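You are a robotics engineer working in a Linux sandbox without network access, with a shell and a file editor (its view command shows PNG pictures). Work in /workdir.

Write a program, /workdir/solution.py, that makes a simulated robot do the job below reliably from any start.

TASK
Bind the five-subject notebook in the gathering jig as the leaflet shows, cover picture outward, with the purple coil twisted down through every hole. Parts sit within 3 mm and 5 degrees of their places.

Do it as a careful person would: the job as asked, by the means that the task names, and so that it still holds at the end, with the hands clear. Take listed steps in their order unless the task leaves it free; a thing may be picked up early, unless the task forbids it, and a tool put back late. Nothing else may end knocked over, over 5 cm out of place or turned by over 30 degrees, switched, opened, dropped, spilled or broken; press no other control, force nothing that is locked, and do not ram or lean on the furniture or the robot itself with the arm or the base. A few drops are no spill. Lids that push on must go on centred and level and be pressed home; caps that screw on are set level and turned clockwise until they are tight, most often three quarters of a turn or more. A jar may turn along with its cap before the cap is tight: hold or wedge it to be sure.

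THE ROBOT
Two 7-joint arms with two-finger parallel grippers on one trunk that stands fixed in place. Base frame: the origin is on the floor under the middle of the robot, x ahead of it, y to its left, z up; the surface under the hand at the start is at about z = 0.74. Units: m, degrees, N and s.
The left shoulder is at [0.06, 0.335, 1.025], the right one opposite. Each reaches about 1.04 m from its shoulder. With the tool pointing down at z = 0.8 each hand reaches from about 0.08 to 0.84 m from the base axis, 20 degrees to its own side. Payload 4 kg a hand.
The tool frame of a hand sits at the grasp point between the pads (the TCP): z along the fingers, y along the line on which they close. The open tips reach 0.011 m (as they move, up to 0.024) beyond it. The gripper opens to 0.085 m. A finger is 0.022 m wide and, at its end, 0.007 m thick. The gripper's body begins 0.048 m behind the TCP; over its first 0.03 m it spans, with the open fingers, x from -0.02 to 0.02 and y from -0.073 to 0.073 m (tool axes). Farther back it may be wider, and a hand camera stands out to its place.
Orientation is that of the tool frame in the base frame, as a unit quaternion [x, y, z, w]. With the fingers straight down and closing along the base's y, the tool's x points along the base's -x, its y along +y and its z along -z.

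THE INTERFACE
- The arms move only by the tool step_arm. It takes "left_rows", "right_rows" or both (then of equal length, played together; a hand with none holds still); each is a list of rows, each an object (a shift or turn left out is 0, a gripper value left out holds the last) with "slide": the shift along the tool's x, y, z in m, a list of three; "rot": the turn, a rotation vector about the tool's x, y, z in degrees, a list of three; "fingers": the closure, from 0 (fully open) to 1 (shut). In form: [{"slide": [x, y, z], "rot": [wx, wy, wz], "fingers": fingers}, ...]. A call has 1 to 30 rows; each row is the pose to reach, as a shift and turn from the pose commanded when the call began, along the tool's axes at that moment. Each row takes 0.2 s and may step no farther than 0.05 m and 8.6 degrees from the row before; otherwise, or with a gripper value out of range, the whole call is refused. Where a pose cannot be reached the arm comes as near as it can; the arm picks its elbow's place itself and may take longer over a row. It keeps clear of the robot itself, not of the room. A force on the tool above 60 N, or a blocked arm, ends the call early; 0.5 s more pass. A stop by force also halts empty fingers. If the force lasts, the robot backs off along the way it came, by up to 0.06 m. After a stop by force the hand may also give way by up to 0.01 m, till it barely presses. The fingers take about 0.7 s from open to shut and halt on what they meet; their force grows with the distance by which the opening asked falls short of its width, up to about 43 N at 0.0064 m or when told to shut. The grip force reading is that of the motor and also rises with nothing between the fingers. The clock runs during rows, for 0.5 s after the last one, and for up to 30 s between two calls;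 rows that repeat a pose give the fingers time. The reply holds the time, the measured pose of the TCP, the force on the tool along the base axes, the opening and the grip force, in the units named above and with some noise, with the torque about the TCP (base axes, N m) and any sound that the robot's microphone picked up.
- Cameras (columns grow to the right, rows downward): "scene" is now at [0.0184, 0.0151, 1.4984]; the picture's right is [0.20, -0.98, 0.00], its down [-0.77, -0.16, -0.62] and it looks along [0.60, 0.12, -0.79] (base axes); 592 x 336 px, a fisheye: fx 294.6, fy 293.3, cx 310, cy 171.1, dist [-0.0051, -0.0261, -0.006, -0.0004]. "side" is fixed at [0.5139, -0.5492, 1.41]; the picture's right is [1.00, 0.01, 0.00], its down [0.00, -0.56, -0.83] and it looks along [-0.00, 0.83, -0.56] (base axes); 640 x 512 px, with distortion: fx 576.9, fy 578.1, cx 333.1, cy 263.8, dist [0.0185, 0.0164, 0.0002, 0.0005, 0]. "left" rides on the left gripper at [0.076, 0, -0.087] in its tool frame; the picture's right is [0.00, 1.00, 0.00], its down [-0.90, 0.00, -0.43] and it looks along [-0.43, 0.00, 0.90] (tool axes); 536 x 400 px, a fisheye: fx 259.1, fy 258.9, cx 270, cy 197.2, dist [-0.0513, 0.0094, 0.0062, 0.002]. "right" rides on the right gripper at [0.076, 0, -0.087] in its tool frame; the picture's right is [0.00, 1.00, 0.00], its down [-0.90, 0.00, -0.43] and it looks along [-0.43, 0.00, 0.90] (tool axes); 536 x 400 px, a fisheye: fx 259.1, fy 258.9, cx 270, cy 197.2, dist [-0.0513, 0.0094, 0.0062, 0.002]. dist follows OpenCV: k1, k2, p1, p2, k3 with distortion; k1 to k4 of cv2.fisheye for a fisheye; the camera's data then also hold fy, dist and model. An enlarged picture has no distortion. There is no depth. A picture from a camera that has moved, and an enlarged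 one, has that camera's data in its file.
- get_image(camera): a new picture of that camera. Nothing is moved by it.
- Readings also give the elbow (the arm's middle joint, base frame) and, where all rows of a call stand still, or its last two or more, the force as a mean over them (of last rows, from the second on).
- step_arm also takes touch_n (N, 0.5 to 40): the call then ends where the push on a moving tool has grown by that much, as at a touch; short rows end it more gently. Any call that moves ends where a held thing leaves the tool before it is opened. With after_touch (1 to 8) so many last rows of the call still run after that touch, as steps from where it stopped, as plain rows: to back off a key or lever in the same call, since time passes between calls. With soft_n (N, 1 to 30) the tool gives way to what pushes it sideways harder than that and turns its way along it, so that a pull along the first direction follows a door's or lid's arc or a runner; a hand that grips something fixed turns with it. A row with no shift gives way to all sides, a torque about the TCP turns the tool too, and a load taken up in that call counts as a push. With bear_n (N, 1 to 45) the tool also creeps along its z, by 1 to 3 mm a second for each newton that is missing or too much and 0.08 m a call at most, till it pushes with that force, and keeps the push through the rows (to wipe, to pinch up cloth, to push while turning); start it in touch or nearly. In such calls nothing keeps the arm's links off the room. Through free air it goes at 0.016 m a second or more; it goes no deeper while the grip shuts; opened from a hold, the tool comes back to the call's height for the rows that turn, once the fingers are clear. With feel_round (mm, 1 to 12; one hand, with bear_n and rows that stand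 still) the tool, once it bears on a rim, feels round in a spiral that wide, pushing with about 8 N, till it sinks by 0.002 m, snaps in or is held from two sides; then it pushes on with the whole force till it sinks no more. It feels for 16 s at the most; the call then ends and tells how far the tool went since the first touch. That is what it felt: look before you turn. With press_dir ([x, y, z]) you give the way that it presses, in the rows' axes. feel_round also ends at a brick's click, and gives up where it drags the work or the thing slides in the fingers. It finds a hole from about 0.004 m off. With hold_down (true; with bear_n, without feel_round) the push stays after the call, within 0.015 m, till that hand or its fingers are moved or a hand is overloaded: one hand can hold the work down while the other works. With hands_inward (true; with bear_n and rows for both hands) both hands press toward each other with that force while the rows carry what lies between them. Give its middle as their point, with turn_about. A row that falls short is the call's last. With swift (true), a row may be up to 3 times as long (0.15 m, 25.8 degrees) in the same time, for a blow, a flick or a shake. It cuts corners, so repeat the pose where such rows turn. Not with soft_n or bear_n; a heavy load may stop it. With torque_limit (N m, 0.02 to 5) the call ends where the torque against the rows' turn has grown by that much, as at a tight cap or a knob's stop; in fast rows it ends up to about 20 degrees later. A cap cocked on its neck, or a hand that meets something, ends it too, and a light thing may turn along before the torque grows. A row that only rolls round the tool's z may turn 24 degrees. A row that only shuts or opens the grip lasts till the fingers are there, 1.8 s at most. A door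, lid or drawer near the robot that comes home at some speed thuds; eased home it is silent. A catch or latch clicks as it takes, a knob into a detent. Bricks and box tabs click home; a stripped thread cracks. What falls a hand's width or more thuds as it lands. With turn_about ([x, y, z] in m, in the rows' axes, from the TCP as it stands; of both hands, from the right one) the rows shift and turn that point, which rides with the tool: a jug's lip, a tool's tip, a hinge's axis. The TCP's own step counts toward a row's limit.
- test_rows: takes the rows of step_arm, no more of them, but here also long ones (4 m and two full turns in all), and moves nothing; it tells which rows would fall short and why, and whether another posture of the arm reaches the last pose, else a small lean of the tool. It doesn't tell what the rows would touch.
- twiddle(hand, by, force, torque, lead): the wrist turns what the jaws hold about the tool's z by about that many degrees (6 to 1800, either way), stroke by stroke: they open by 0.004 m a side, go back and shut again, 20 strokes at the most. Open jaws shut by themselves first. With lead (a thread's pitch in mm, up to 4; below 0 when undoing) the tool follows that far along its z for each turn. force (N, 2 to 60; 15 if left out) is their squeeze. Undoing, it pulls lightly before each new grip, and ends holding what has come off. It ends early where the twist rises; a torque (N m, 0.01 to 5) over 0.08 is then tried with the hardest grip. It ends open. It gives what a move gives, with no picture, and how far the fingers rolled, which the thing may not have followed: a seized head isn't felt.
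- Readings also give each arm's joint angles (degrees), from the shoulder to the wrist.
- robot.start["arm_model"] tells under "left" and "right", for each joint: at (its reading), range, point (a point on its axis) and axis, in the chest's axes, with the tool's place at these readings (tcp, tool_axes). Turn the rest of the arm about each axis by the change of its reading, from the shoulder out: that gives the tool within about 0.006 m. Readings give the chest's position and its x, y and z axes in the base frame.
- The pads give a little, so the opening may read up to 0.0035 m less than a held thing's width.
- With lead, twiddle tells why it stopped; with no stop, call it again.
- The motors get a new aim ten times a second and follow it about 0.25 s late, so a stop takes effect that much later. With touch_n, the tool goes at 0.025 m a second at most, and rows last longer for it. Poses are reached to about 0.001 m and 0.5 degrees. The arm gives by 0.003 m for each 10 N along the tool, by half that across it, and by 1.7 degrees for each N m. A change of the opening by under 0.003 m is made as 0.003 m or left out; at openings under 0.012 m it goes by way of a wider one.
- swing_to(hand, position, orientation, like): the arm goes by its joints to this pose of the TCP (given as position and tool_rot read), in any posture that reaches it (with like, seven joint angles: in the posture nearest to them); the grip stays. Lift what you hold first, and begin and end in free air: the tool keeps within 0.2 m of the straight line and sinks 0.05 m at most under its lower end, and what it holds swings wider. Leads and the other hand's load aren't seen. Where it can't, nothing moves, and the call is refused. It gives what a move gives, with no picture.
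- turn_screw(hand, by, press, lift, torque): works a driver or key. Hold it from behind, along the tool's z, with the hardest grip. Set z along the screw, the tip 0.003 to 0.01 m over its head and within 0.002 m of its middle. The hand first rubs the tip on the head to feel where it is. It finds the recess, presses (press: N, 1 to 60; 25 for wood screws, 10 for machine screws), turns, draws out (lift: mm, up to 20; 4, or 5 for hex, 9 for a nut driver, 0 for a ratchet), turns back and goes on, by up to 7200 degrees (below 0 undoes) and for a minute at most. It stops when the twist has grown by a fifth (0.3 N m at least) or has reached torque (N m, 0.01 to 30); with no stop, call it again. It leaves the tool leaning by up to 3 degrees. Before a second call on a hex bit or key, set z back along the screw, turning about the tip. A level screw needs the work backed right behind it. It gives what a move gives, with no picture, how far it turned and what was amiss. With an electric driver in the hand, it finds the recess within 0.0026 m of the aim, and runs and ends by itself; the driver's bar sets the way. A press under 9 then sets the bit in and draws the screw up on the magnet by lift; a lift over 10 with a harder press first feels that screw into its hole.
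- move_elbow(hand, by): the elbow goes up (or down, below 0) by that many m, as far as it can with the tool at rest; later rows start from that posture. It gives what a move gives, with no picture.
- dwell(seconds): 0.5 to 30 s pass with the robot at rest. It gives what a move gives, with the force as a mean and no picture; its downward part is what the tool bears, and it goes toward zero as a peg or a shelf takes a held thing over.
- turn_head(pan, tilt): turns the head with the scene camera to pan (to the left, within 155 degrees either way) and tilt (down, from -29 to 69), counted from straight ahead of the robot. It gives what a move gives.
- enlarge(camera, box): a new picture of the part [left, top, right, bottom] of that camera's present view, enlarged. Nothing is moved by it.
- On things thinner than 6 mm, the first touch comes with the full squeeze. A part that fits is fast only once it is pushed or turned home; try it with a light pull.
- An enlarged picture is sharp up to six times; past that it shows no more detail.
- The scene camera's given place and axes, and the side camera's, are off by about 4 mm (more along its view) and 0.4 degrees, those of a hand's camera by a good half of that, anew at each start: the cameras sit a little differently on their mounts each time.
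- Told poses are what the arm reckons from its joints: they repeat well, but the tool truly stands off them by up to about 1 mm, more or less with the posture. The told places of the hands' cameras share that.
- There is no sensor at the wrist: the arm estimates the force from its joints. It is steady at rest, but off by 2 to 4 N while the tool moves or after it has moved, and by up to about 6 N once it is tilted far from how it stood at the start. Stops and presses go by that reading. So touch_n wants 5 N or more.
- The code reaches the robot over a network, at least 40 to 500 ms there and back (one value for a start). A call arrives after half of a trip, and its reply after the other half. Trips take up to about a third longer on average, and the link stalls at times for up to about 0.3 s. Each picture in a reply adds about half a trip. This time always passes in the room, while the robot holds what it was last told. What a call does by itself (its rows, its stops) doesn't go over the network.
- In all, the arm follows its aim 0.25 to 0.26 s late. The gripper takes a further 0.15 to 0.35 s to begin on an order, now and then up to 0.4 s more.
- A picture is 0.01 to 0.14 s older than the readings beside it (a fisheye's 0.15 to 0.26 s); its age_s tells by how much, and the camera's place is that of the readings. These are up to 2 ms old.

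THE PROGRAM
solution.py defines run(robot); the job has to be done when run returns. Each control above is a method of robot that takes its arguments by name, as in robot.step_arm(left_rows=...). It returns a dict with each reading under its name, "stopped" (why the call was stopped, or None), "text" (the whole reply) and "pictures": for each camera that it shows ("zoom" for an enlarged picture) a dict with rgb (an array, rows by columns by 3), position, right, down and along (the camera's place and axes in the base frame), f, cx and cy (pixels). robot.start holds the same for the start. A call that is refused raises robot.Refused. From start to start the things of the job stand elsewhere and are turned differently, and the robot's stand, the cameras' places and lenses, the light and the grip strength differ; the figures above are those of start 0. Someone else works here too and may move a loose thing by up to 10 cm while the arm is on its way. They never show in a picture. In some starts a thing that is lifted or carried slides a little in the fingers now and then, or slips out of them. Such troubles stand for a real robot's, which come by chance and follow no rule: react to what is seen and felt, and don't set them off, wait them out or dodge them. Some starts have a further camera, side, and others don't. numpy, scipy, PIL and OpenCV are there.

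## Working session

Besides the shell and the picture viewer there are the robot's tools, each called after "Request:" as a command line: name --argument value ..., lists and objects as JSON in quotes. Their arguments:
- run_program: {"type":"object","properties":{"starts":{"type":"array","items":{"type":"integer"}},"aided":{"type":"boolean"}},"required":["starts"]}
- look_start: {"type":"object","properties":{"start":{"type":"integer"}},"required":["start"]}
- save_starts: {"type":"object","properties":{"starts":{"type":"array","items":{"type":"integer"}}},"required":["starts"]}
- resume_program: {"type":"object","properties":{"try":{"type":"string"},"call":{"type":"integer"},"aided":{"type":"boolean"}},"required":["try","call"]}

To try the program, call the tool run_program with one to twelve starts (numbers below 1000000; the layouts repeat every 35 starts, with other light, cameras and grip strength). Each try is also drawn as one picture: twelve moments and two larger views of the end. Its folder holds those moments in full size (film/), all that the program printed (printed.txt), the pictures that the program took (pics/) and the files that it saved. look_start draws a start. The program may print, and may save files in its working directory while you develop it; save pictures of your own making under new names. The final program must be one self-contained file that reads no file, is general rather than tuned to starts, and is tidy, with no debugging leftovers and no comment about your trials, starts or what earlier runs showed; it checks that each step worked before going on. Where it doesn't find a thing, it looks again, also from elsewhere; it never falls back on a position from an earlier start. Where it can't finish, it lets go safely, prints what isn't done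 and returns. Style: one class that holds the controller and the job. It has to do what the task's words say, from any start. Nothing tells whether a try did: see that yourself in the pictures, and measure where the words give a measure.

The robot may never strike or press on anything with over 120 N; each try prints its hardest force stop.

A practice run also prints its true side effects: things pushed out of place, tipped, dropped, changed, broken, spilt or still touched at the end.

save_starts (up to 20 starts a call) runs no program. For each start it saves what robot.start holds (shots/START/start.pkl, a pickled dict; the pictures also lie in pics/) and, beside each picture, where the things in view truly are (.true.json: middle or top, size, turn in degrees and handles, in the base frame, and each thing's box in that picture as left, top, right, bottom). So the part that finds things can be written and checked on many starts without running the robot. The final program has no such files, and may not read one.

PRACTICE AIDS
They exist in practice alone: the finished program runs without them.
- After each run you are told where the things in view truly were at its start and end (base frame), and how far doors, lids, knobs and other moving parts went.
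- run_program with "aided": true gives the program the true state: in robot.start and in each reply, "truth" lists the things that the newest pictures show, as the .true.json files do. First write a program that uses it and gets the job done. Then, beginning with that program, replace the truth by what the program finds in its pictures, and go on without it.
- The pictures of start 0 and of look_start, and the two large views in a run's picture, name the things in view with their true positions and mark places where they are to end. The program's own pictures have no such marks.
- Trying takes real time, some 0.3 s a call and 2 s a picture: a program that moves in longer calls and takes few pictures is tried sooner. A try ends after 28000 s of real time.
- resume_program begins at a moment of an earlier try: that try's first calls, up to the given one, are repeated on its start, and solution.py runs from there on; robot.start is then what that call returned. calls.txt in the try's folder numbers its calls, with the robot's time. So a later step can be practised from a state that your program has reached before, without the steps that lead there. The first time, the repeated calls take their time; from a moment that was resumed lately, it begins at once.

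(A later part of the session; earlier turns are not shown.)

```bash
cd /workdir; cat src/20_vision.py; cat src/30_robot.py
```

```text
# ---------------------------------------------------------------- pictures

WIRE_TONE = np.array([-0.5, 0, 1])           # the coil's wire is dark and purple


def pixels(shot, points):
    """Where points given in the camera's axes fall in its picture."""
    x, y, z = np.moveaxis(points, -1, 0)
    if shot.get("model") == "fisheye":
        radius = np.hypot(x, y) + 1e-9
        angle = np.arctan2(radius, z)
        scale = angle * np.polyval(np.r_[shot["dist"][::-1], 1], angle * angle) / radius
    else:
        scale = 1 / np.maximum(z, 1e-3)
    return np.stack([shot["f"] * x * scale + shot["cx"],
                     shot.get("fy", shot["f"]) * y * scale + shot["cy"]], -1)


def sampled(image, where):
    where = where.astype(np.float32)
    return cv2.remap(image, where[..., 0], where[..., 1], cv2.INTER_LINEAR,
                     borderMode=cv2.BORDER_REPLICATE)


def tones(rgb):
    """Brightness, red over blue, and red and blue over green, as logarithms."""
    red, green, blue = np.moveaxis(np.log(cv2.GaussianBlur(np.float32(rgb), (0, 0), 0.8) + 20), 2, 0)
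    return np.dstack([(red + green + blue) / 3, red - blue, red + blue - 2 * green])


def profiles(shot, centres, normals, offsets):
    """The tones across lines in a picture, averaged a little along them."""
    across = centres[:, None] + offsets[:, None] * normals[:, None]
    along = (normals[:, ::-1] * [1, -1])[:, None]
    return sum(sampled(shot["tones"], across + k * along) for k in (-2, -1, 0, 1, 2)) / 5


def find_marks(shot, centres, normals, reach, wire):
    """How far along each normal the clearest edge lies, and how clear it is (0 to 1). With wire,
    a width in pixels, it looks for a purple line instead."""
    side = max(3, round(2 * wire)) if wire else 1
    count = int(2 * reach) + side + 2
    offsets = np.arange(-count, count + 1) / 2
    tone = profiles(shot, centres, normals, offsets)
    if wire:
        purple = cv2.GaussianBlur(np.float32(tone @ WIRE_TONE), (0, 1), wire / 2)
        strength = purple[:, side:-side] - (purple[:, :-2 * side] + purple[:, 2 * side:]) / 2
    else:
        strength = np.linalg.norm((tone[:, 2:] - tone[:, :-2]) * [1.5, 1.5, 1.0], axis=2)
    offsets = offsets[side + 1:-side - 1]
    before, middle, after = strength[:, :-2], strength[:, 1:-1], strength[:, 2:]
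    score = middle * np.exp(-(offsets / reach) ** 2) * ((middle > before) & (middle >= after))
    best = np.arange(len(centres)), score.argmax(1)
    bend = np.minimum(before[best] - 2 * middle[best] + after[best], -1e-9)
    found = offsets[best[1]] + np.clip((before[best] - after[best]) / (4 * bend), -0.5, 0.5)
    return found, np.clip((middle[best] - 0.04) / 0.16, 0, 1) * (score[best] > 0)


def body(form, pose, give=(0, 0, 0, 0, 0, 0)):
    """A shape at a pose, which a fit may change by about give (mm and degrees, in its axes)."""
    return dict(form, pose=pose, give=np.r_[np.array(give[:3]) / 1000, np.radians(give[3:])])


def in_view(shot, eye, thing, others, outline=False):
    """The points of a body that a camera at eye sees: their numbers, their pixels, the normals
    of their lines in the picture and the pixels to a metre there."""
    local = inv(eye) @ thing["pose"]
    points = moved(local, thing["points"])
    centres = pixels(shot, points)
    along = pixels(shot, moved(local, thing["points"] + 1e-4 * thing["tangents"])) - centres
    length = np.linalg.norm(along, axis=1) + 1e-12
    scale = shot["f"] / np.maximum(points[:, 2], 1e-3)
    size = np.array(shot["rgb"].shape[1::-1])
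    seen = (length > 3e-5 * scale) & (centres > 5).all(1) & (centres < size - 6).all(1)
    if outline and not thing["wire"]:
        sight = thing["points"] - inv(local)[:3, 3]
        seen &= np.einsum("nfi,ni->nf", thing["faces"], sight).prod(1) < 0
    for other in others:
        into = inv(other["pose"])
        seen[seen] = ~blocked(moved(into @ thing["pose"], thing["points"][seen]),
                              moved(into, eye[:3, 3]), other["solids"])
    normals = along[:, ::-1] * [-1, 1] / length[:, None]
    return np.flatnonzero(seen), centres[seen], normals[seen], scale[seen]


def fit(shots, things, reaches, screens=(), mounts=None):
    """Moves the bodies, and the cameras by their give, till the bodies' edges lie on those in
    the pictures. reaches (mm) tells how far edges are looked for, round by round; screens only
    hide things. With mounts, a give for each camera, their shared errors are fitted and returned.
    Each body gets its new pose and, as support, the share of its points that met an edge."""
    mounts = mounts or {}
    gives = [item["give"] for item in things + shots] + list(mounts.values())
    prior = 1 / np.maximum(np.concatenate(gives), 1e-8) ** 2
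    change = np.zeros((len(gives), 6))
    starts = [thing["pose"] for thing in things]
    slots = [[len(things) + i] + [len(things) + len(shots) + k
                                  for k, name in enumerate(mounts) if name == shot["camera"]]
             for i, shot in enumerate(shots)]

    def eye(i):
        return shots[i]["eye"] @ twist(change[slots[i]].sum(0))

    for reach in reaches:
        marks, met = [], np.zeros((len(things), 2))
        for (i, shot), (j, thing) in itertools.product(enumerate(shots), enumerate(things)):
            seen, centres, normals, scale = in_view(shot, eye(i), thing, things + list(screens),
                                                    outline=reach > 1.2)
            if len(seen) < 4:
                continue
            per_mm = np.median(scale) / 1000
            found, clear = find_marks(shot, centres, normals, max(1.5, reach * per_mm),
                                      1.4 * per_mm * thing["wire"])
            marks.append((i, j, thing["points"][seen], normals, centres + normals * found[:, None],
                          scale, clear / (1 + 1 / per_mm) ** 2))
            met[j] += np.sum((clear > 0.05) & (np.abs(found) < 0.6 + 0.3 * per_mm)), len(seen)
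        for _ in range(3):
            normal, slope = np.diag(prior), prior * change.ravel()
            for i, j, points, normals, targets, scale, weight in marks:
                local = inv(eye(i)) @ things[j]["pose"]
                at = moved(local, points)
                error = ((pixels(shots[i], at) - targets) * normals).sum(1) / scale
                push = np.c_[normals, -(normals * at[:, :2]).sum(1) / at[:, 2]]
                own = push @ local[:3, :3]
                rates = np.zeros((len(points),) + change.shape)
                rates[:, j] = np.c_[own, np.cross(points, own)]
                rates[:, slots[i]] = -np.c_[push, np.cross(at, push)][:, None]
                rates = rates.reshape(len(points), -1)
                weight = weight / (1 + (error / (0.0003 * reach)) ** 2) / (0.0006 * reach) ** 2
                normal += rates.T @ (rates * weight[:, None])
                slope += rates.T @ (error * weight)
            change -= np.linalg.solve(normal, slope).reshape(change.shape)
            for thing, start, step in zip(things, starts, change):
                thing["pose"] = start @ twist(step)
    for thing, (hits, count) in zip(things, met):
        thing["support"] = hits / max(count, 30)
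    for i, shot in enumerate(shots):
        shot["eye"] = eye(i)
    return dict(zip(mounts, map(twist, change[len(things) + len(shots):])))


def wire_strength(shots, pose, turns, screens=()):
    """How clearly the pictures show the coil's wire at these turns; nan where none sees it."""
    points, tangents = helix(turns)
    wire = dict(COIL, pose=pose, points=points, tangents=tangents)
    total, count = np.zeros(len(points)), np.zeros(len(points))
    for shot in shots:
        seen, centres, normals, scale = in_view(shot, shot["eye"], wire, screens)
        if len(seen):
            width = max(1.5, 0.0014 * np.median(scale))
            purple = profiles(shot, centres, normals, np.array([-width, 0, width])) @ WIRE_TONE
            total[seen] += np.clip(purple[:, 1] - purple[:, ::2].mean(1), -0.1, 0.4)
            count[seen] += 1
    return total / np.where(count > 0, count, np.nan)


# ---------------------------------------------------------------- the robot

TIP = 0.024                        # how far the shut fingers reach beyond the TCP
OPENING, WRIST, ARM_REACH = 0.085, 0.3095, 0.735
HAND_CAMERA = frame((0.076, 0, -0.087), (0, 1, 0), (-0.431, 0, 0.902))
MOUNT_GIVE = np.r_[[0.003] * 3, np.radians([0.3] * 3)]
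SHOT_GIVE = np.r_[[0.0003] * 3, np.radians([0.06] * 3)]


def hand_balls(opening):
    """Centres (tool axes) and radii of balls that cover a hand; the first four are the pads'."""
    w = 1000 * opening
    pairs = [(0, w / 2 + 5, 12, 12), (0, w / 2 + 6, -6, 12), (0, w / 2 + 18, -24 - 0.1 * w, 19),
             (0, 46 + 0.22 * w, -48 - 0.12 * w, 13), (0, 52 + 0.12 * w, -64 - 0.25 * w, 14),
             (0, 18, -66, 24), (0, 20, -88, 25), (58, 22, -151, 29)]
    singles = [(-42, 0, -102, 27), (80, 0, -99, 21), (52, 0, -116, 14), (0, 0, -118, 43),
               (0, 0, -160, 44), (0, 0, -205, 45), (0, 0, -255, 46)]
    return np.array([(x, side * y, z, r) for x, y, z, r in pairs for side in (1, -1)] + singles) / 1000


def hand_screen(pose, opening):
    """The fingers and the palm, as a body that hides things from the hand's own camera."""
    half = opening / 2
    parts = [box(-0.037, 0.037, -0.04, 0.04, -0.1, -0.052)]
    for side in (1, -1):
        parts += [box(-0.012, 0.012, side * half, side * (half + 0.008), -0.014, TIP),
                  box(-0.014, 0.014, side * half, side * (half + 0.019), -0.02, 0.008),
                  box(-0.02, 0.02, side * half * 0.6, side * (half + 0.04), -0.07, -0.014)]
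    return {"pose": pose, "solids": [planes_of(part) for part in parts]}


def block(place, x0, x1, y0, y1, z0, z1):
    """A box to keep clear of: the way into its axes, and its half sizes."""
    low, high = np.array([x0, y0, z0]), np.array([x1, y1, z1])
    return inv(place @ shift(*(low + high) / 2)), (high - low) / 2


def room_left(balls, blocks, others=()):
    """The least distance of some balls from blocks and from other balls."""
    least = np.inf
    if len(blocks):
        into, half = map(np.array, zip(*blocks))
        local = np.einsum("bij,nj->nbi", into[:, :3, :3], balls[:, :3]) + into[:, :3, 3]
        outside = np.linalg.norm((np.abs(local) - half).clip(0), axis=2)
        least = (outside - balls[:, 3:]).min()
    if len(others):
        spans = np.linalg.norm(balls[:, None, :3] - others[:, :3], axis=2)
        least = min(least, (spans - balls[:, 3:] - others[:, 3]).min())
    return least


def coil_grasp(height, azimuth, tilt, camera_side=1):
    """The tool pose with the middle of the pads on an upright axis at that height, the hand
    standing off toward that azimuth and tilted that far; the camera is above or below it."""
    return (shift(z=height) @ turn(z=azimuth) @ turn(y=180 + tilt) @ turn(z=90 - 90 * camera_side)
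            @ shift(z=-0.005))


class Setback(Exception):
    """A step that did not work."""


class Binder:
    """The controller of the two arms and their cameras, and the job that it does with them."""

    def __init__(self, robot):
        self.robot = robot
        self.reading = robot.start
        self.arms = {hand: self.arm_model(hand) for hand in HANDS}
        self.aim = {hand: self.tool(hand) for hand in HANDS}
        self.lens = dict(robot.start["pictures"])
        self.mount = {camera: np.eye(4) for camera in HANDS + ("scene",)}
        self.jig = None
        self.racks = {}
        self.gathered = []
        self.held = None

    # ------------------------------------------------------------ kinematics

    def arm_model(self, hand):
        model = self.reading["arm_model"][hand]
        chest = shift(*self.reading["chest position"])
        axes = np.array(model["axis"])
        return {"zero": np.radians(model["at"]), "range": np.radians(model["range"]),
                "points": moved(chest, model["point"]),
                "axes": axes / np.linalg.norm(axes, axis=1, keepdims=True),
                "tool": chest @ frame(model["tcp"], model["tool_axes"][0], model["tool_axes"][2])}

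    def tool(self, hand):
        pose = shift(*self.reading[hand + "_position"])
        pose[:3, :3] = Rotation.from_quat(self.reading[hand + "_tool_rot"]).as_matrix()
        return pose

    def joints(self, hand):
        return np.radians(self.reading[hand + "_joint angles"])

    def opening(self, hand):
        return self.reading[hand + "_gripper_width"]

    def chain(self, hand, joints):
        """The tool's pose and the joints' points and axes in a posture."""
        arm = self.arms[hand]
        spin, offset, points, axes = np.eye(3), np.zeros(3), [], []
        for point, axis, angle in zip(arm["points"], arm["axes"], joints - arm["zero"]):
            points.append(spin @ point + offset)
            axes.append(spin @ axis)
            spin = spin @ cv2.Rodrigues(axis * angle)[0]
            offset = points[-1] - spin @ point
        pose = shift(*offset)
        pose[:3, :3] = spin
        return pose @ arm["tool"], np.array(points), np.array(axes)

    def solve(self, hand, joints, goal, rounds=2):
        """The posture in which the arm gets to a near pose: it moves its joints the least."""
        for _ in range(rounds):
            pose, points, axes = self.chain(hand, joints)
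            error = np.r_[goal[:3, 3] - pose[:3, 3], untwist(goal @ inv(pose))[3:]]
            rates = np.c_[np.cross(axes, pose[:3, 3] - points), axes]
            joints = joints + rates @ np.linalg.solve(rates.T @ rates + 1e-4 * np.eye(6), error)
        return joints

    def postures(self, hand, goal):
        """Postures with the elbow up that reach a pose, the elbow swung in or out."""
        arm = self.arms[hand]
        wrist = moved(goal, (0, 0, -WRIST)) - arm["points"][1]
        heading = np.arctan2(wrist[1], wrist[0]) * np.sign(arm["axes"][0, 2])
        found = []
        for swivel in (0, 25, -25, 50, -50):
            joints = np.radians([0, 35, swivel, 65, 0, 70, 0]) + heading * np.eye(7)[0]
            across = (inv(self.chain(hand, joints)[0]) @ goal)[:3, 0]
            joints[6] = np.arctan2(across[1], across[0]) * (arm["axes"][6] @ arm["tool"][:3, 2])
            for pose in between(self.chain(hand, joints)[0], [goal], 0.06, 15):
                joints = self.solve(hand, joints, pose)
            joints = (self.solve(hand, joints, goal, 4) + np.pi) % (2 * np.pi) - np.pi
            if apart(self.chain(hand, joints)[0], goal)[0] < 0.001:
                found.append(joints)
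        return found

    def balls(self, hand, joints, opening):
        """Balls that cover an arm in a posture: those of its hand, then wrist, elbow and links."""
        pose, points, _ = self.chain(hand, joints)
        balls = hand_balls(opening)
        balls[:, :3] = moved(pose, balls[:, :3])
        return np.r_[balls, np.c_[np.linspace(points[5], points[3], 6), [0.055] + [0.05] * 4 + [0.062]],
                     np.c_[np.linspace(points[3], points[1], 7)[1:5], [0.055] * 4]]

    def play(self, hand, joints, goals):
        """The postures through which rows would take an arm, as far as it can follow them."""
        low, high = self.arms[hand]["range"].T
        postures = []
        for pose in between(self.chain(hand, joints)[0], goals, 0.03, 10):
            joints = self.solve(hand, joints, pose)
            if (joints < low + 0.04).any() or (joints > high - 0.04).any() or joints[3] < 0.25:
                return None
            postures.append(joints)
        return postures

    # ------------------------------------------------------------ moving

    def follow(self, hand, poses, opening=None, **options):
        """Plays poses as rows and tells whether they all ran."""
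        while poses:
            start, rows = self.aim[hand], []
            for pose in poses[:30]:
                gap = untwist(inv(start) @ pose)
                if rows and np.linalg.norm(gap[3:]) > 2.9:
                    break
                rows.append({"slide": gap[:3].tolist(), "rot": np.degrees(gap[3:]).tolist()})
                if opening is not None:
                    rows[-1]["fingers"] = float(np.clip(1 - opening / OPENING, 0, 1))
            self.reading = self.robot.step_arm(**{hand + "_rows": rows}, **options)
            self.aim[hand], poses = poses[len(rows) - 1], poses[len(rows):]
            distance, angle = apart(self.aim[hand], self.tool(hand))
            if self.reading["stopped"] or distance > 0.008 or angle > 4:
                self.aim[hand] = self.tool(hand)
                return False
        return True

    def move(self, hand, *goals, step=0.03, opening=None, **options):
        """Goes straight from goal to goal and comes to rest."""
        poses = between(self.aim[hand], goals, step, min(7, 250 * step))
        return self.follow(hand, poses + poses[-1:], opening, **options)

    def grip(self, hand, opening):
        self.follow(hand, [self.aim[hand]], opening)

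    def swing(self, hand, goal, joints):
        self.reading = self.robot.swing_to(
            hand=hand, position=goal[:3, 3].tolist(), like=np.degrees(joints).tolist(),
            orientation=Rotation.from_matrix(goal[:3, :3]).as_quat().tolist())
        self.aim[hand] = self.tool(hand) if self.reading["stopped"] else goal
        return not self.reading["stopped"]

    # ------------------------------------------------------------ looking

    def shot(self, camera, picture):
        eye = frame(picture["position"], picture["right"], picture["along"]) @ self.mount[camera]
        return dict(picture, camera=camera, eye=eye, tones=tones(picture["rgb"]), give=SHOT_GIVE)

    def look(self, camera):
        self.lens[camera] = self.robot.get_image(camera=camera)["pictures"][camera]
        return self.shot(camera, self.lens[camera])

    def zoom(self, camera, points):
        """An enlarged picture that just holds these points."""
        lens = self.lens[camera]
        if camera in HANDS:
            eye = self.tool(camera) @ HAND_CAMERA
        else:
            eye = frame(lens["position"], lens["right"], lens["along"])
        where = pixels(lens, moved(inv(eye @ self.mount[camera]), points))
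        size = np.array(lens["rgb"].shape[1::-1])
        half = np.clip(np.ptp(where, axis=0).max() / 2 + 5, size[0] / 13, size[1] / 2)
        middle = np.clip((where.min(0) + where.max(0)) / 2, half, size - half)
        reply = self.robot.enlarge(camera=camera,
                                   box=[int(v) for v in np.r_[middle - half, middle + half]])
        return self.shot(camera, reply["pictures"]["zoom"])

    @staticmethod
    def viewpoint(target, distance, heading, dip, roll=0):
        """The tool pose whose camera looks at target from that far, toward that heading and that
        many degrees off straight down; with no roll the fingers lie beyond the target."""
        eye = shift(*target) @ turn(z=heading) @ turn(y=180 - dip) @ turn(z=90 + roll)
        return eye @ shift(z=-distance) @ inv(HAND_CAMERA)
```

```bash
cd /workdir; cat src/60_thread.py; cat src/dev.py; cat src/x12.py; cat tools/lib.py
```

```text
    # ------------------------------------------------------------ twisting the coil in

    def gauge(self):
        """Measures with the right camera how the coil stands on the spine and how far its tip has
        come. Returns by how much the tip lags and how far the cover's top has been dragged."""
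        shot = dict(self.look("right"), give=SHOT_GIVE / 10)
        pocket = self.seen @ inv(SPINE)
        screens = [body(sheet_shape(STACK - 0.0025), pocket), body(JIG, pocket @ inv(POCKET))]
        cover = body(SHEETS["cover"], pocket @ self.cover, (2, 2, 2, 1, 1, 1))
        coil = body(COIL, self.seen @ self.lean @ track(self.phase), (3, 3, 3, 2, 2, 0.05))
        fit([shot], [cover, coil], (3, 3, 2, 1.2, 0.8, 0.6), screens)
        self.lean = inv(self.seen) @ coil["pose"] @ inv(track(self.phase))
        self.cover = inv(pocket) @ cover["pose"]
        turns = np.arange(-1.5, 2, 0.01)
        strength = wire_strength([shot], coil["pose"], turns, screens + [cover])
        score = np.cumsum(np.nan_to_num(0.1 - strength))
        likely = turns[score > score.max() - 0.6]
        lag = 360 * likely[np.abs(likely).argmin()]
        self.phase += lag
        corner = (0, HOLE_Y, TOP_HOLE)
        drag = moved(self.cover, corner) - moved(COVER_PLACE, corner)
        M=shift(z=(max(0,track(self.phase)[2,3])+TOP_HOLE)/2); print(' %5d az %d coil'%(self.phase,self.azimuth),mm(inv(M)@self.lean@M)[:5].round(1),'%.2f'%coil['support'],'cover',(drag*1000).round(1),'%.2f'%cover['support'],'lag %d (%d)'%(lag,360*turns[score.argmax()])) #dev
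        return lag, drag

    def sweep(self, by):
        """The left hand sets the coil right on the spine and turns it clockwise by that much."""
        grasp = inv(self.spine @ self.lean @ track(self.phase)) @ self.aim["left"]
        drift = self.drifts.get((self.azimuth, by), np.zeros(6))
        aim = shift(0, 0.0003, 0.0003 + 0.0008 * np.clip(-1 - self.phase / 100, 0, 1))
        error = untwist(inv(aim) @ self.lean)
        shares = np.r_[0, np.linspace(0, 1, int(abs(by) / 7) + 2), 1]
        self.follow("left", [
            self.spine @ aim @ twist(error * (i == 0) / 2 - drift * share)
            @ track(self.phase - by * share) @ grasp for i, share in enumerate(shares)])
        key = self.azimuth, by
        self.phase, self.azimuth, self.lean = self.phase - by, self.azimuth - by, aim
        lag, drag = self.gauge()
        if not lag:
            self.drifts[key] = drift + 0.4 * untwist(inv(aim) @ self.lean)
        return lag, drag

    def coil_top(self):
        return track(self.phase)[2, 3] + COIL_LENGTH

    def regrip(self, backward):
        """Takes the coil anew at the start of a stroke, or at its end to turn backward."""
        top = self.coil_top()
        if self.steadying and top < 0.245:
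            self.stop_cover()
        if self.steadying:
            self.grip("right", COIL_GRIP)
        self.grip("left", 0.042 if self.steadying else 0.055)
        if not self.steadying: self.gauge() #dev
        if top > 0.172:
            self.stroke = (-130, -250)
            grasps = [coil_grasp(max(top - 0.028, 0.177), 0, tilt) for tilt in (15, 30, 40)]
        else:
            self.stroke = (-240, -300)
            grasps = [shift(0.006) @ coil_grasp(top - 0.016, 0, 0)]
        start, end = self.stroke[::-1] if backward else self.stroke
        for grasp in grasps:
            back, forth = [[self.spine @ turn(z=azimuth) @ grasp for azimuth in
                            np.linspace(a, b, int(abs(a - b) / 8) + 2)]
                           for a, b in ((self.azimuth, start), (start, end))]
            postures = self.play("left", self.joints("left"), back + forth)
            if postures and min(joints[3] for joints in postures) > 0.4 and self.room("left", postures, 0.045, ("stack",)) > 0.005:
                break
        else:
            raise Setback("no room for a stroke")
        print('regrip',round(top,4),np.degrees(np.arccos(-grasp[2,2])).round(),self.reading['left_joint angles']) #dev
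        self.move("left", *back)
        self.azimuth = start
        self.grip("left", COIL_GRIP)
        if self.steadying:
            self.grip("right", 0.036)
        self.lean = np.eye(4)
        self.gauge()

    def stop_cover(self):
        """The right hand lets go of the coil and stands a fingertip before the cover."""
        stop = self.seen @ shift(-STACK / 2 - 0.001, -0.04, 0.115) @ turn(z=-135) @ turn(y=258)
        stop = stop @ turn(z=180) @ shift(0, 0.007, -TIP)
        self.move("right", self.aim["right"] @ shift(z=-0.045), step=0.015)
        front = self.seen @ shift(-0.035) @ inv(self.seen)
        self.move("right", front @ self.aim["right"])
        self.move("right", front @ stop, opening=0)
        self.move("right", stop, step=0.008)
        self.steadying = False

    def twist_in(self):
        back = 0
        while self.phase > FINISH + 15:
            by = -60 if back else min(60, self.phase - FINISH)
            if not self.stroke[1] <= self.azimuth - by <= self.stroke[0]:
                self.regrip(by < 0)
            lag, drag = self.sweep(by)
            back = by > 0 and (lag > 25 or drag[0] < -0.002)
            if back: print('BACK') #dev


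import pickle
np.set_printoptions(precision=4, suppress=True, linewidth=170)
def show(b, h, tag=''):
    l=b.reading; print(tag,h[0],l['time_s'],l[h+'_position'],'F',l[h+'_contact_force'],'T',l[h+'_ft_torque'],'w',l[h+'_gripper_width'],'j7',l[h+'_joint angles'][6],l['stopped'] or '')
def mm(M): v=untwist(M); return np.round(np.r_[v[:3]*1000,np.degrees(v[3:])],2)
def overlay(shots, things, name=None, screens=(), scale=1.3):
    ims=[]
    for s in shots:
        im=cv2.resize(np.ascontiguousarray(s['rgb'][:,:,::-1]),None,fx=scale,fy=scale,interpolation=cv2.INTER_CUBIC); im=(255*(im/255.)**.75).astype(np.uint8)
        for t,c in zip(things,[(0,0,255),(0,255,0),(0,255,255),(255,0,255),(255,255,0)]*3):
            for u,v in (in_view(s,s['eye'],t,list(things)+list(screens))[1]+.5)*scale-.5: cv2.circle(im,(int(u+.5),int(v+.5)),1,c,-1)
        ims.append(im)
    H=max(i.shape[0] for i in ims); M=np.concatenate([np.pad(i,((0,H-i.shape[0]),(0,0),(0,0))) for i in ims],1)
    if name: cv2.imwrite(name,M)
    return M
def dump(name,obj):
    def strip(o):
        if isinstance(o,dict): return {k:strip(v) for k,v in o.items() if k!='tones'}
        if isinstance(o,(list,tuple)): return [strip(v) for v in o]
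        return o
    pickle.dump(strip(obj),open(name,'wb'))
def undump(name):
    def fill(o):
        if isinstance(o,dict):
            o={k:fill(v) for k,v in o.items()}
            if 'rgb' in o: o['tones']=tones(o['rgb'])
        elif isinstance(o,list): o=[fill(v) for v in o]
        return o
    return fill(pickle.load(open(name,'rb')))
def resumed(robot,start):
    st=pickle.load(open(f'/workdir/shots/{start}/start.pkl','rb')); s=dict(robot.start); s['arm_model']=st['arm_model']; s['pictures']=st['pictures']
    class R:
        Refused=robot.Refused
        def __getattr__(_,k): return getattr(robot,k)
    r=R(); r.start=s; return Binder(r)
def join(a,b,M):
    return dict(points=np.r_[a['points'],moved(M,b['points'])],tangents=np.r_[a['tangents'],b['tangents']@M[:3,:3].T],faces=np.r_[a['faces'],b['faces']@M[:3,:3].T],solids=a['solids']+[p@inv(M) for p in b['solids']],wire=False)
def b6(robot):
    b=resumed(robot,6); b.mount['left']=np.load('/workdir/tools/ml6.npy'); b.mount['right']=twist(np.r_[np.array([-.74,1.6,-1.29])/1000,np.radians([-.05,.12,.22])])
    b.mount['scene']=twist(np.r_[np.array([4.5,-2.25,3.1])/1000,np.radians([.06,.04,-.3])])
    b.jig=shift(.5565,.1915,.7402); return b
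def truth(r): print('   T',[(u['name'][:5],u['centre'],u['yaw'],u['tilt']) for u in r['truth'] if u['size'][1] in(.148,.171)])
def tr(r): print('   T',' '.join('(%d %d %d|%d %d)'%(u['centre'][0]*1000+.5-550,u['centre'][1]*1000+.5-189,u['centre'][2]*1000+.5-843,u['yaw']+90,u['tilt']) for u in r['truth'] if u['size'][1] in(.148,.171)))
def sheet_of(ims,name,cols=4):
    ims=[cv2.resize(i,(500,500)) for i in ims]; ims+=[0*ims[0]]*(-len(ims)%cols)
    cv2.imwrite(name,np.concatenate([np.concatenate(ims[k:k+cols],1) for k in range(0,len(ims),cols)],0)[:,:,::-1])
def dev_measure(b,S,C,cams=('left','scene')):
    s=[b.zoom(c,moved(S,box(-.02,.02,-.03,.02,.05,.28 if c=='scene' else .2))) for c in cams]
    st=body(join(JIG,sheet_shape(STACK),POCKET),b.jig)
    for x in s: x['give']=SHOT_GIVE*.3
    c=body(COIL,C,(3,3,3,2,2,.1)); fit(s,[c],[3,2,1.2,.8,.6],screens=[st])
    P=inv(S)@c['pose']; ax=P[:3,2]; at=P[:3,3]+ax*(TOP_HOLE-P[2,3])/ax[2]
    a=np.degrees(np.arctan2(P[1,0],P[0,0])); lift=(P[2,3]-track(a)[2,3]+PITCH/2)%PITCH-PITCH/2
    tt=np.arange(TURNS-.6,TURNS+.6,.01); w=wire_strength(s[:1],c['pose'],tt); w=np.nan_to_num(w-.12); end=tt[np.argmax(np.cumsum(w))]-TURNS
    print('   M xy %.1f %.1f lift %.1f tilt %.1f %.1f sup %.2f lag %.0f'%(at[0]*1000,at[1]*1000,lift*1000,np.degrees(ax[0]),np.degrees(ax[1]),c['support'],end*360))
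    return s
def load_shot(b,f):
    import json; d=json.load(open(f[:-4]+'.json')); d['rgb']=np.ascontiguousarray(cv2.imread(f)[:,:,::-1]); cam=f.split('_')[-1][:-4]
    return b.shot(cam if cam!='zoom' else d.get('camera',b.zcam),d)
COIL_GRIP=.027; FINISH=-5775; COVER_PLACE=shift(THICKNESS['cover']-STACK)
def room(self,hand,postures,opening,skip=()):
    J=self.jig; other='right'; ob=self.balls(other,self.joints(other),self.opening(other))
    return min(room_left(self.balls(hand,q,opening),[block(J,-1,1,.345,1,-1,2)],ob) for q in postures)
Binder.room=room
def run(robot):
    b=b6(robot); d=undump('/workdir/runs/020_start6/d.pkl'); b.aim=d['aim']; b.phase=d['a']; b.seen=d['SR']; b.lean=d['dev']; b.cover=COVER_PLACE
    b.spine=b.jig@POCKET@SPINE; b.drifts={}; b.azimuth=-130; b.stroke=(-130,-250); b.steadying=True
    b.grip('left',.027); b.grip('right',.036); b.gauge()
    try: b.twist_in()
    finally: dump('d.pkl',{k:getattr(b,k) for k in'aim phase seen lean cover drifts azimuth stroke steadying'.split()})
    b.grip('left',.05); b.gauge(); b.move('left',b.aim['left']@shift(z=-.08)); b.move('right',b.aim['right']@shift(z=-.08)); b.look('right')
    tr(robot.get_image(camera='scene'))
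import sys,pickle,glob,time,os
exec(''.join(open('/workdir/src/'+f).read() for f in sorted(os.listdir('/workdir/src')) if f[0].isdigit())+open('/workdir/src/dev.py').read())
class Fake:
    class Refused(Exception): pass
def fake(n):
    r=Fake(); r.start=pickle.load(open(f'/workdir/shots/{n}/start.pkl','rb')); return Binder(r)
```

```bash
cd /workdir; cat tools/exp1.py; cat tools/t4.py; cat src/x1.py src/x2.py src/x3.py | head -90
```

```text
def Rx(a): return Rot.from_euler('x',a,degrees=True).as_matrix()
def Ry(a): return Rot.from_euler('y',a,degrees=True).as_matrix()
def Rz(a): return Rot.from_euler('z',a,degrees=True).as_matrix()
def T(p=(0,0,0),R=np.eye(3)):
    M=np.eye(4); M[:3,:3]=R; M[:3,3]=p; return M
def pr(M): return M[:3,3].copy(),M[:3,:3].copy()
D0=np.diag([-1.,1,-1])
def grasp(th,side,depth=0.012):
    t=np.radians(th); z=-np.array([0,np.sin(t),np.cos(t)]); xx=side*np.array([0,np.cos(t),-np.sin(t)])
    return T(np.array([0,0,0.148-depth])-0.024*z,np.stack([xx,np.cross(z,xx),z],1))
def path(x,h,Ms,step=0.03,ang=7):
    out=[]; cur=x.cmd[h]
    for M in Ms: out+=x.line(h,*pr(M),step=step,ang=ang,start=cur); cur=out[-1]
    return out
def clo(w): return float(np.clip(1-w/0.085,0,1))
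def swing(x,h,M,like):
    t=x.last['time_s']
    x.last=x.r.swing_to(hand=h,position=M[:3,3].tolist(),orientation=Rot.from_matrix(M[:3,:3]).as_quat().tolist(),like=list(like)); x.cmd[h]=pr(M); x.show(h,'swing %.1f'%(x.last['time_s']-t))
def postures(k,M,j7):
    out=[]
    p,R=pr(M); S=k.pt[1]; W=p-0.3095*R[:,2]; az=np.degrees(np.arctan2(W[1]-S[1],W[0]-S[0]))*np.sign(k.ax[0][2])
    for sw in(0,-25,25,-50,50):
      for j7 in(-120,0,120):
        q=np.radians([az,35,0,65,0,70,j7]); p0,R0,_,_=k.fk(q); rv=Rot.from_matrix(R0.T@R).as_rotvec()
        if np.linalg.norm(rv)>1.6: continue
        q[2]=np.radians(sw); p0,R0,_,_=k.fk(q); rv=Rot.from_matrix(R0.T@R).as_rotvec()
        for t in np.linspace(0,1,8): q=k.step(q,p0+(p-p0)*t,R0@Rot.from_rotvec(rv*t).as_matrix(),it=4,lam=1e-3)
        q=k.step(q,p,R); q[6]=(q[6]+np.pi)%(2*np.pi)-np.pi
        if np.linalg.norm(k.fk(q)[0]-p)<1e-3: out.append(q); break
    return out
def simulate(k,q,Ms,wall):
    m=1e9; cur=k.fk(q)[:2]
    for M in Ms:
        p,R=pr(M); p0,R0=cur; rv=Rot.from_matrix(R0.T@R).as_rotvec(); n=int(max(np.linalg.norm(p-p0)/.04,np.linalg.norm(rv)/.15))+1
        for t in np.arange(1,n+1)/n:
            q=k.step(q,p0+(p-p0)*t,R0@Rot.from_rotvec(rv*t).as_matrix(),it=3); P=k.fk(q)[2]
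            m=min(m,np.min(np.r_[q-k.lim[:,0],k.lim[:,1]-q])*0.15,wall-0.065-P[3][1],wall-0.05-P[5][1])
        cur=p,R
    return m
TH=dict(back=.002,cover=.002)
def stack(x,robot,JIG):
    K={h:Kin(robot.start,h) for h in('left','right')}
    tr=robot.start['truth']; sh=[t for t in tr if t['size'][:2]==[0.105,0.148]]
    L=sorted([t for t in sh if t['centre'][1]>JIG[1]],key=lambda t:t['centre'][0]); Rr=sorted([t for t in sh if t['centre'][1]<JIG[1]],key=lambda t:t['centre'][0])
    order=[('back',Rr[1]),('green',L[2]),('blue',Rr[3]),('pink',L[0]),('yellow',Rr[0]),('white',Rr[2]),('cover',L[1])]
    PK=T([JIG[0],JIG[1],.74],Ry(10))@T([-.005,-.0556+.0525,.030])
    park={'left':T([.33,.27,1.10],Rz(90)@D0),'right':T([.36,-.28,1.10],Rz(-90)@D0)}
    for h in park: swing(x,h,park[h],np.degrees(postures(K[h],park[h],0)[0]))
    used=0;prev=None
    for i,(name,t) in enumerate(order):
        S=T(t['centre'],Rz(t['yaw']+90)@Ry(10))@T([0,0,-.074]); tk=TH.get(name,.0023)
        best=[]
        for h in K:
          for th in(0,15,-15,30,-30,45,-45):
            for side in(1,-1):
              if side*th>20: continue
              for f0,f2 in((3,15),(6,30),(6,45)):
                G=grasp(th,side); g=S@T(R=Ry(-f0))
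                n=-used-tk/2-0.0007; rel=0.012+0.011*abs(np.sin(np.radians(th)))+0.003
                pre=S@T([-.003,0,.04],Ry(-f0-8))@T([0.02,0,0])
                W=[S@T([-.02,0,.10],Ry(-f0-f2/2)),S@T([0,0,.03],Ry(-f0)),g,S@T([0,0,.018],Ry(-f0)),S@T([-.002,0,.06],Ry(-f0-f2/4)),S@T([-.02,0,.185],Ry(-f2)),
                   PK@T([-.04,.003,.175],Ry(-f2)),PK@T([n-.004,.003,.085],Ry(-f2/4)),PK@T([n,.002,.066],Ry(-2)),PK@T([n,.002,.04],Ry(-.5)),PK@T([n,.002,rel]),PK@T([n,-.0005,rel]),PK@T([n-.01,0,rel+.04],Ry(-5))]
                W=[w@G for w in W]
                d=max(np.linalg.norm(w[:3,3]-0.3095*w[:3,2]-K[h].pt[1]) for w in W)
                if d<0.725: best.append((abs(th)/45*.02+f2/45*.01+max(0,d-.69),h,th,side,f0,f2,W,d))
        best.sort(key=lambda b:b[0]); ch=None
        for b in best:
            c=[(simulate(K[b[1]],q,b[6],JIG[1]+.355),q) for q in postures(K[b[1]],b[6][0],0)]
            c=[z for z in c if z[0]>0.02]
            if c: ch=b; q=c[0][1]; break
        _,h,th,side,f0,f2,W,d=ch; print('##',name,h,th,side,f0,f2,round(d,3),np.round(np.degrees(q)))
        if prev and prev!=h: swing(x,prev,park[prev],np.degrees(postures(K[prev],park[prev],0)[0]))
        prev=h
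        swing(x,h,W[0],np.degrees(q))
        x.play(h,path(x,h,W[1:2]),clo(.04)); x.play(h,path(x,h,W[2:3],.015)); x.show(h,'at')
        x.grip(h,1.0); x.show(h,'shut')
        x.play(h,path(x,h,W[3:4],.006)+x.line(h,*pr(W[4]),step=.015,start=pr(W[3]))); x.show(h,'lift')
        x.play(h,path(x,h,W[5:9])); x.show(h,'entry')
        if i in(0,3,6): x.zoom('scene',PK[:3,3]+[0,0,.12],.26)
        x.play(h,path(x,h,W[9:11],.006)+[pr(W[11])]*2); x.show(h,'in')
        x.grip(h,clo(.016)); x.play(h,path(x,h,W[12:]))
        print([(u['name'],u['centre'],u['yaw'],u['tilt']) for u in x.r.get_image(camera='scene')['truth'] if abs(u['centre'][1]-JIG[1])<.06 and u['size'][1]==.148])
        used+=tk
    swing(x,prev,park[prev],np.degrees(postures(K[prev],park[prev],0)[0]))
    x.zoom('scene',PK[:3,3]+[0,0,.08],.2); x.zoom('side',PK[:3,3]+[0,0,.08],.2)
from t3 import *
import pickle
xs=np.load('jigfit.npy'); SH=dict(zip(K,xs[22:])); segs0,so0=jig(SH)
def feat(rgb):
    f=np.log(cv2.GaussianBlur(rgb,(0,0),0.7).astype(np.float32)+8); return np.stack([f[...,2]-f[...,0],f[...,1]-f[...,0],f.mean(2)],-1)
g=np.array([(a,b,.006) for a in np.arange(-.05,.051,.01) for b in np.arange(-.08,.081,.01)])
lab=np.array([(-.043,b,.006) for b in np.arange(-.04,.04,.008)])
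pad=np.array([(a,b,.019) for a in(-.018,-.008) for b in(.045,.055,.065)])
g=g[~((g[:,0]<-.03)&(abs(g[:,1])<.055))&~((g[:,1]>.03)&(g[:,0]<.015)&(g[:,0]>-.035))]
wall=np.array([(-.005,b,u) for b in(-.05,-.02,.02) for u in(.07,.1,.125)])@Ry(.1745).T
ring=np.array([(-.063,b,0) for b in np.arange(-.08,.081,.02)]+[(a,s*.097,0) for a in(-.05,-.03,-.01) for s in(-1,1)])
out=[];ims=[]
for s in range(20):
    st=pickle.load(open(f'../shots/{s}/start.pkl','rb'))
    pics=[st['pictures'][k] for k in('left','scene','side') if k in st['pictures']]
    X_,Y_,A=np.meshgrid(np.arange(.45,.78,.006),np.arange(.03,.36,.006),np.radians(np.arange(-32,33,4)),indexing='ij'); X_,Y_,A=X_.ravel(),Y_.ravel(),A.ravel()
    tot=0
    for p in pics:
        F=feat(p['rgb']); H,W=F.shape[:2]
        def val(P):
            Q=np.stack([X_[:,None]+np.cos(A)[:,None]*P[:,0]-np.sin(A)[:,None]*P[:,1],Y_[:,None]+np.sin(A)[:,None]*P[:,0]+np.cos(A)[:,None]*P[:,1],.74+P[:,2]+0*A[:,None]],-1)
            uv=np.round(project(p,Q)).astype(int); return F[uv[...,1].clip(0,H-1),uv[...,0].clip(0,W-1)]
        bl=lambda v:((v[...,0]>.2)&(v[...,2]<4.7)&(v[...,1]<v[...,0])).mean(1)
        vg=val(np.r_[g[::2],wall]); vl=val(lab)
        tot=tot+bl(vg)-0.6*bl(val(ring))+0.5*np.clip(vl[...,2].mean(1)-vg[...,2].mean(1),0,1)*(abs(vl[...,0])<.25).mean(1)
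    i=tot.argmax()
    def model(x): R=Rz(x[3]); return segs0@R.T+x[:3],[V@R.T+x[:3] for V in so0]
    x0=np.r_[X_[i],Y_[i],.7409,A[i],np.zeros(18)]; sig=np.r_[.02,.02,1e-5,.3,[.002]*3,[.004]*3,[.004]*3,[.007]*3,[.004]*3,[.007]*3]
    x=fit(model,x0,sig,pics,[4,10,16],[9,6,4,3,3],ds=.005)
    th={t['name']+str(t['size']):t for k in('scene','left','right','side') for t in json.load(open(f'../shots/{s}/pics/000_{k}.true.json'))['things']} if 'side' in st['pictures'] else {}
    print(s,np.round(x[:2],3),round(np.degrees(x[3]),1),round(tot[i],2),'side' in st['pictures'] and st['pictures']['side']['position'],[t['centre'] for n,t in th.items() if 'leaf' in n]); out.append(x[:4])
    q=adj(pics[-1],x[16:22]); im=draw(q,*model(x),2); u,v=(project(q,x[:3]+[0,0,.05])*2).astype(int); ims.append(im[max(0,v-140):v+140,max(0,u-140):u+140])
np.save('jigs.npy',out); mont(ims,7,'../v/a.png',labels=[str(i) for i in range(20)])
def run(robot):
    b=resumed(robot,6); b.look('scene')
    J=shift(.5584,.1921,.74); c=moved(J,(0,0,.06)); JB=moved(J,box(-.055,.055,-.088,.088,0,.01)); JB=np.r_[JB,moved(J@POCKET,box(0,0,-.053,.053,0,.148))]
    shots=[b.zoom('scene',JB)]
    for h,views in (('left',[(0,30,-60),(0,25,60),(-90,30,0),(90,25,0)]),('right',[(90,35,0),(45,30,180),(90,30,180),(30,35,90)])):
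        for hd,dip,roll in views:
            M=b.viewpoint(c,.33,hd,dip,roll); qs=b.postures(h,M)
            qs=[q for q in qs if b.chain(h,q)[1][3][1]<.44 and abs(q[6])<3 and abs(q[5])<2]
            print(h,hd,M[:3,3],len(qs))
            if not qs: continue
            b.swing(h,M,qs[0]); b.grip(h,.085); shots.append(b.zoom(h,JB))
        if h=='left':
            C=np.array([.422,.357,.837]); CB=C+box(-.02,.02,-.02,.02,-.09,.09); cs=[]
            for hd,dip in((90,45),(150,40)):
                M=b.viewpoint(C,.3,hd,dip); b.swing(h,M,b.postures(h,M)[0]); b.grip(h,.085); cs.append(b.zoom(h,CB))
            M=frame((.33,.27,1.12),(0,-1,0),(0,0,-1)); b.swing(h,M,b.postures(h,M)[0])
    M=frame((.36,-.2,1.1),(0,-1,0),(0,0,-1)); b.swing('right',M,b.postures('right',M)[0])
    dump('d1.pkl',dict(shots=shots,cs=cs))
def run(robot):
    b=b6(robot); h='left'
    C=shift(.42412,.35673,.75286)@turn(.25,-2.19,7.43)
    G=shift(z=COIL_LENGTH-.012)@turn(z=170)@turn(x=180)
    M=C@shift(z=.06)@G; q=b.postures(h,M)[0]; print(np.degrees(q)); q[6]=np.radians(170); 
    M=b.chain(h,q)[0]; G=shift(z=COIL_LENGTH-.012)@(inv(C@shift(z=COIL_LENGTH-.012+.06))@M); G[:3,3]=0,0,COIL_LENGTH-.012
    b.swing(h,M,q); b.grip(h,.05); show(b,h)
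    b.move(h,C@G,step=.015); show(b,h)
    for w in(.034,.030,.027,.024):
        b.grip(h,w); show(b,h,'w%.3f'%w); print(b.reading['left_gripper_force'])
    b.move(h,C@shift(z=.02)@G,step=.005); show(b,h,'lift')
    b.move(h,C@shift(z=.10)@G,step=.015); show(b,h,'lift')
    S=b.jig@POCKET@SPINE
    b.move(h,shift(z=.19)@C@G); 
    T=S@shift(z=.17)@turn(z=-20)
    q=b.postures(h,T@G)[0]; print(np.degrees(q))
    if q[6]>0: print('wrap')
    b.swing(h,T@G,q); b.move(h,T@G); show(b,h,'over')
    s=[b.zoom(h,moved(S,box(-.03,.03,-.03,.03,.13,.30)))]
    B=moved(S,box(-.02,.02,-.06,.02,.09,.25))
    for hd,dip,roll in((90,70,180),(35,70,180)):
        M=b.viewpoint(moved(S,(0,0,.17)),.25,hd,dip,roll); qs=b.postures('right',M); print(M[:3,3],np.degrees(qs))
        b.swing('right',M,qs[0]); b.grip('right',.085); s.append(b.zoom('right',B))
    s.append(b.zoom('scene',B))
    dump('d.pkl',dict(s=s,G=G,tool=b.tool(h),aim=b.aim[h]))
    overlay(s,[body(COIL,T),body(sheet_shape(STACK),b.jig@POCKET)],'o.png',scale=1)
def track(a): return shift(z=TOP_HOLE+(a+90)/360*PITCH)@turn(z=a)
def run(robot):
    b=b6(robot); h='left'; b.lens['scene']=b.lens['scene']
    d=undump('/workdir/runs/008_start6/d.pkl'); b.aim[h]=d['aim']
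    S=b.jig@POCKET@SPINE; F=join(JIG,sheet_shape(STACK),POCKET)
    H=inv(d['G'])@shift(.00159,-.00099,-.00087)   # coil in tool
    ims=[]
    def measure(a,save=False):
        s=[b.zoom(h,moved(S,box(-.03,.03,-.05,.03,.05,.22))),b.zoom('right',moved(S,box(-.02,.02,-.02,.02,.12,.19)))]
        for x in s: x['give']=np.r_[[.0015]*3,np.radians([.1]*3)]
        st=body(F,b.jig); fit(s,[st],[2,1.2,.8]); c=body(COIL,b.tool(h)@H,(2,2,2,1,1,.1))
        for x in s: x['give']=SHOT_GIVE*.01
        fit(s,[c],[2,1.2,.8,.6],screens=[st])
        e=inv(S@track(a))@c['pose']; ew=turn(z=a)@e@turn(z=-a)
        print('a',a,'err',mm(ew),'tool',mm(turn(z=a)@inv(S@track(a))@b.tool(h)@H@turn(z=-a)),round(c['support'],2),round(st['support'],2),b.reading['left_contact_force'],b.reading['left_ft_torque'],b.reading['left_joint angles'][6])
        if save: ims.extend(s)
        return ew
    off=np.zeros(3)
    def goal(a,up=0): return S@shift(*off)@shift(z=up)@track(a)@inv(H)
    b.move(h,goal(-20,.012),step=.005); e=measure(-20); 
    b.move(h,goal(-20),step=.003); e=measure(-20); off-=e[:3,3]
    b.move(h,goal(-40)); e=measure(-40); off-=e[:3,3]*.7
    b.move(h,goal(-46)); e=measure(-46,True); off-=e[:3,3]*.5
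    a=-46
    for n in(-60,-75,-90,-110,-130,-180,-240,-300,-350):
        b.follow(h,[goal(x) for x in np.linspace(a,n,int((a-n)/4)+2)[1:]]+[goal(n)]); a=n; show(b,h); e=measure(a,a in(-90,-130,-350)); truth(robot.get_image(camera='scene'))
    cv2.imwrite('o.png',np.concatenate([np.concatenate([x['rgb'][:,:,::-1] for x in ims[k::2]],1) for k in(0,1)],0))
    dump('d.pkl',dict(H=H,off=off,aim=b.aim[h]))
```

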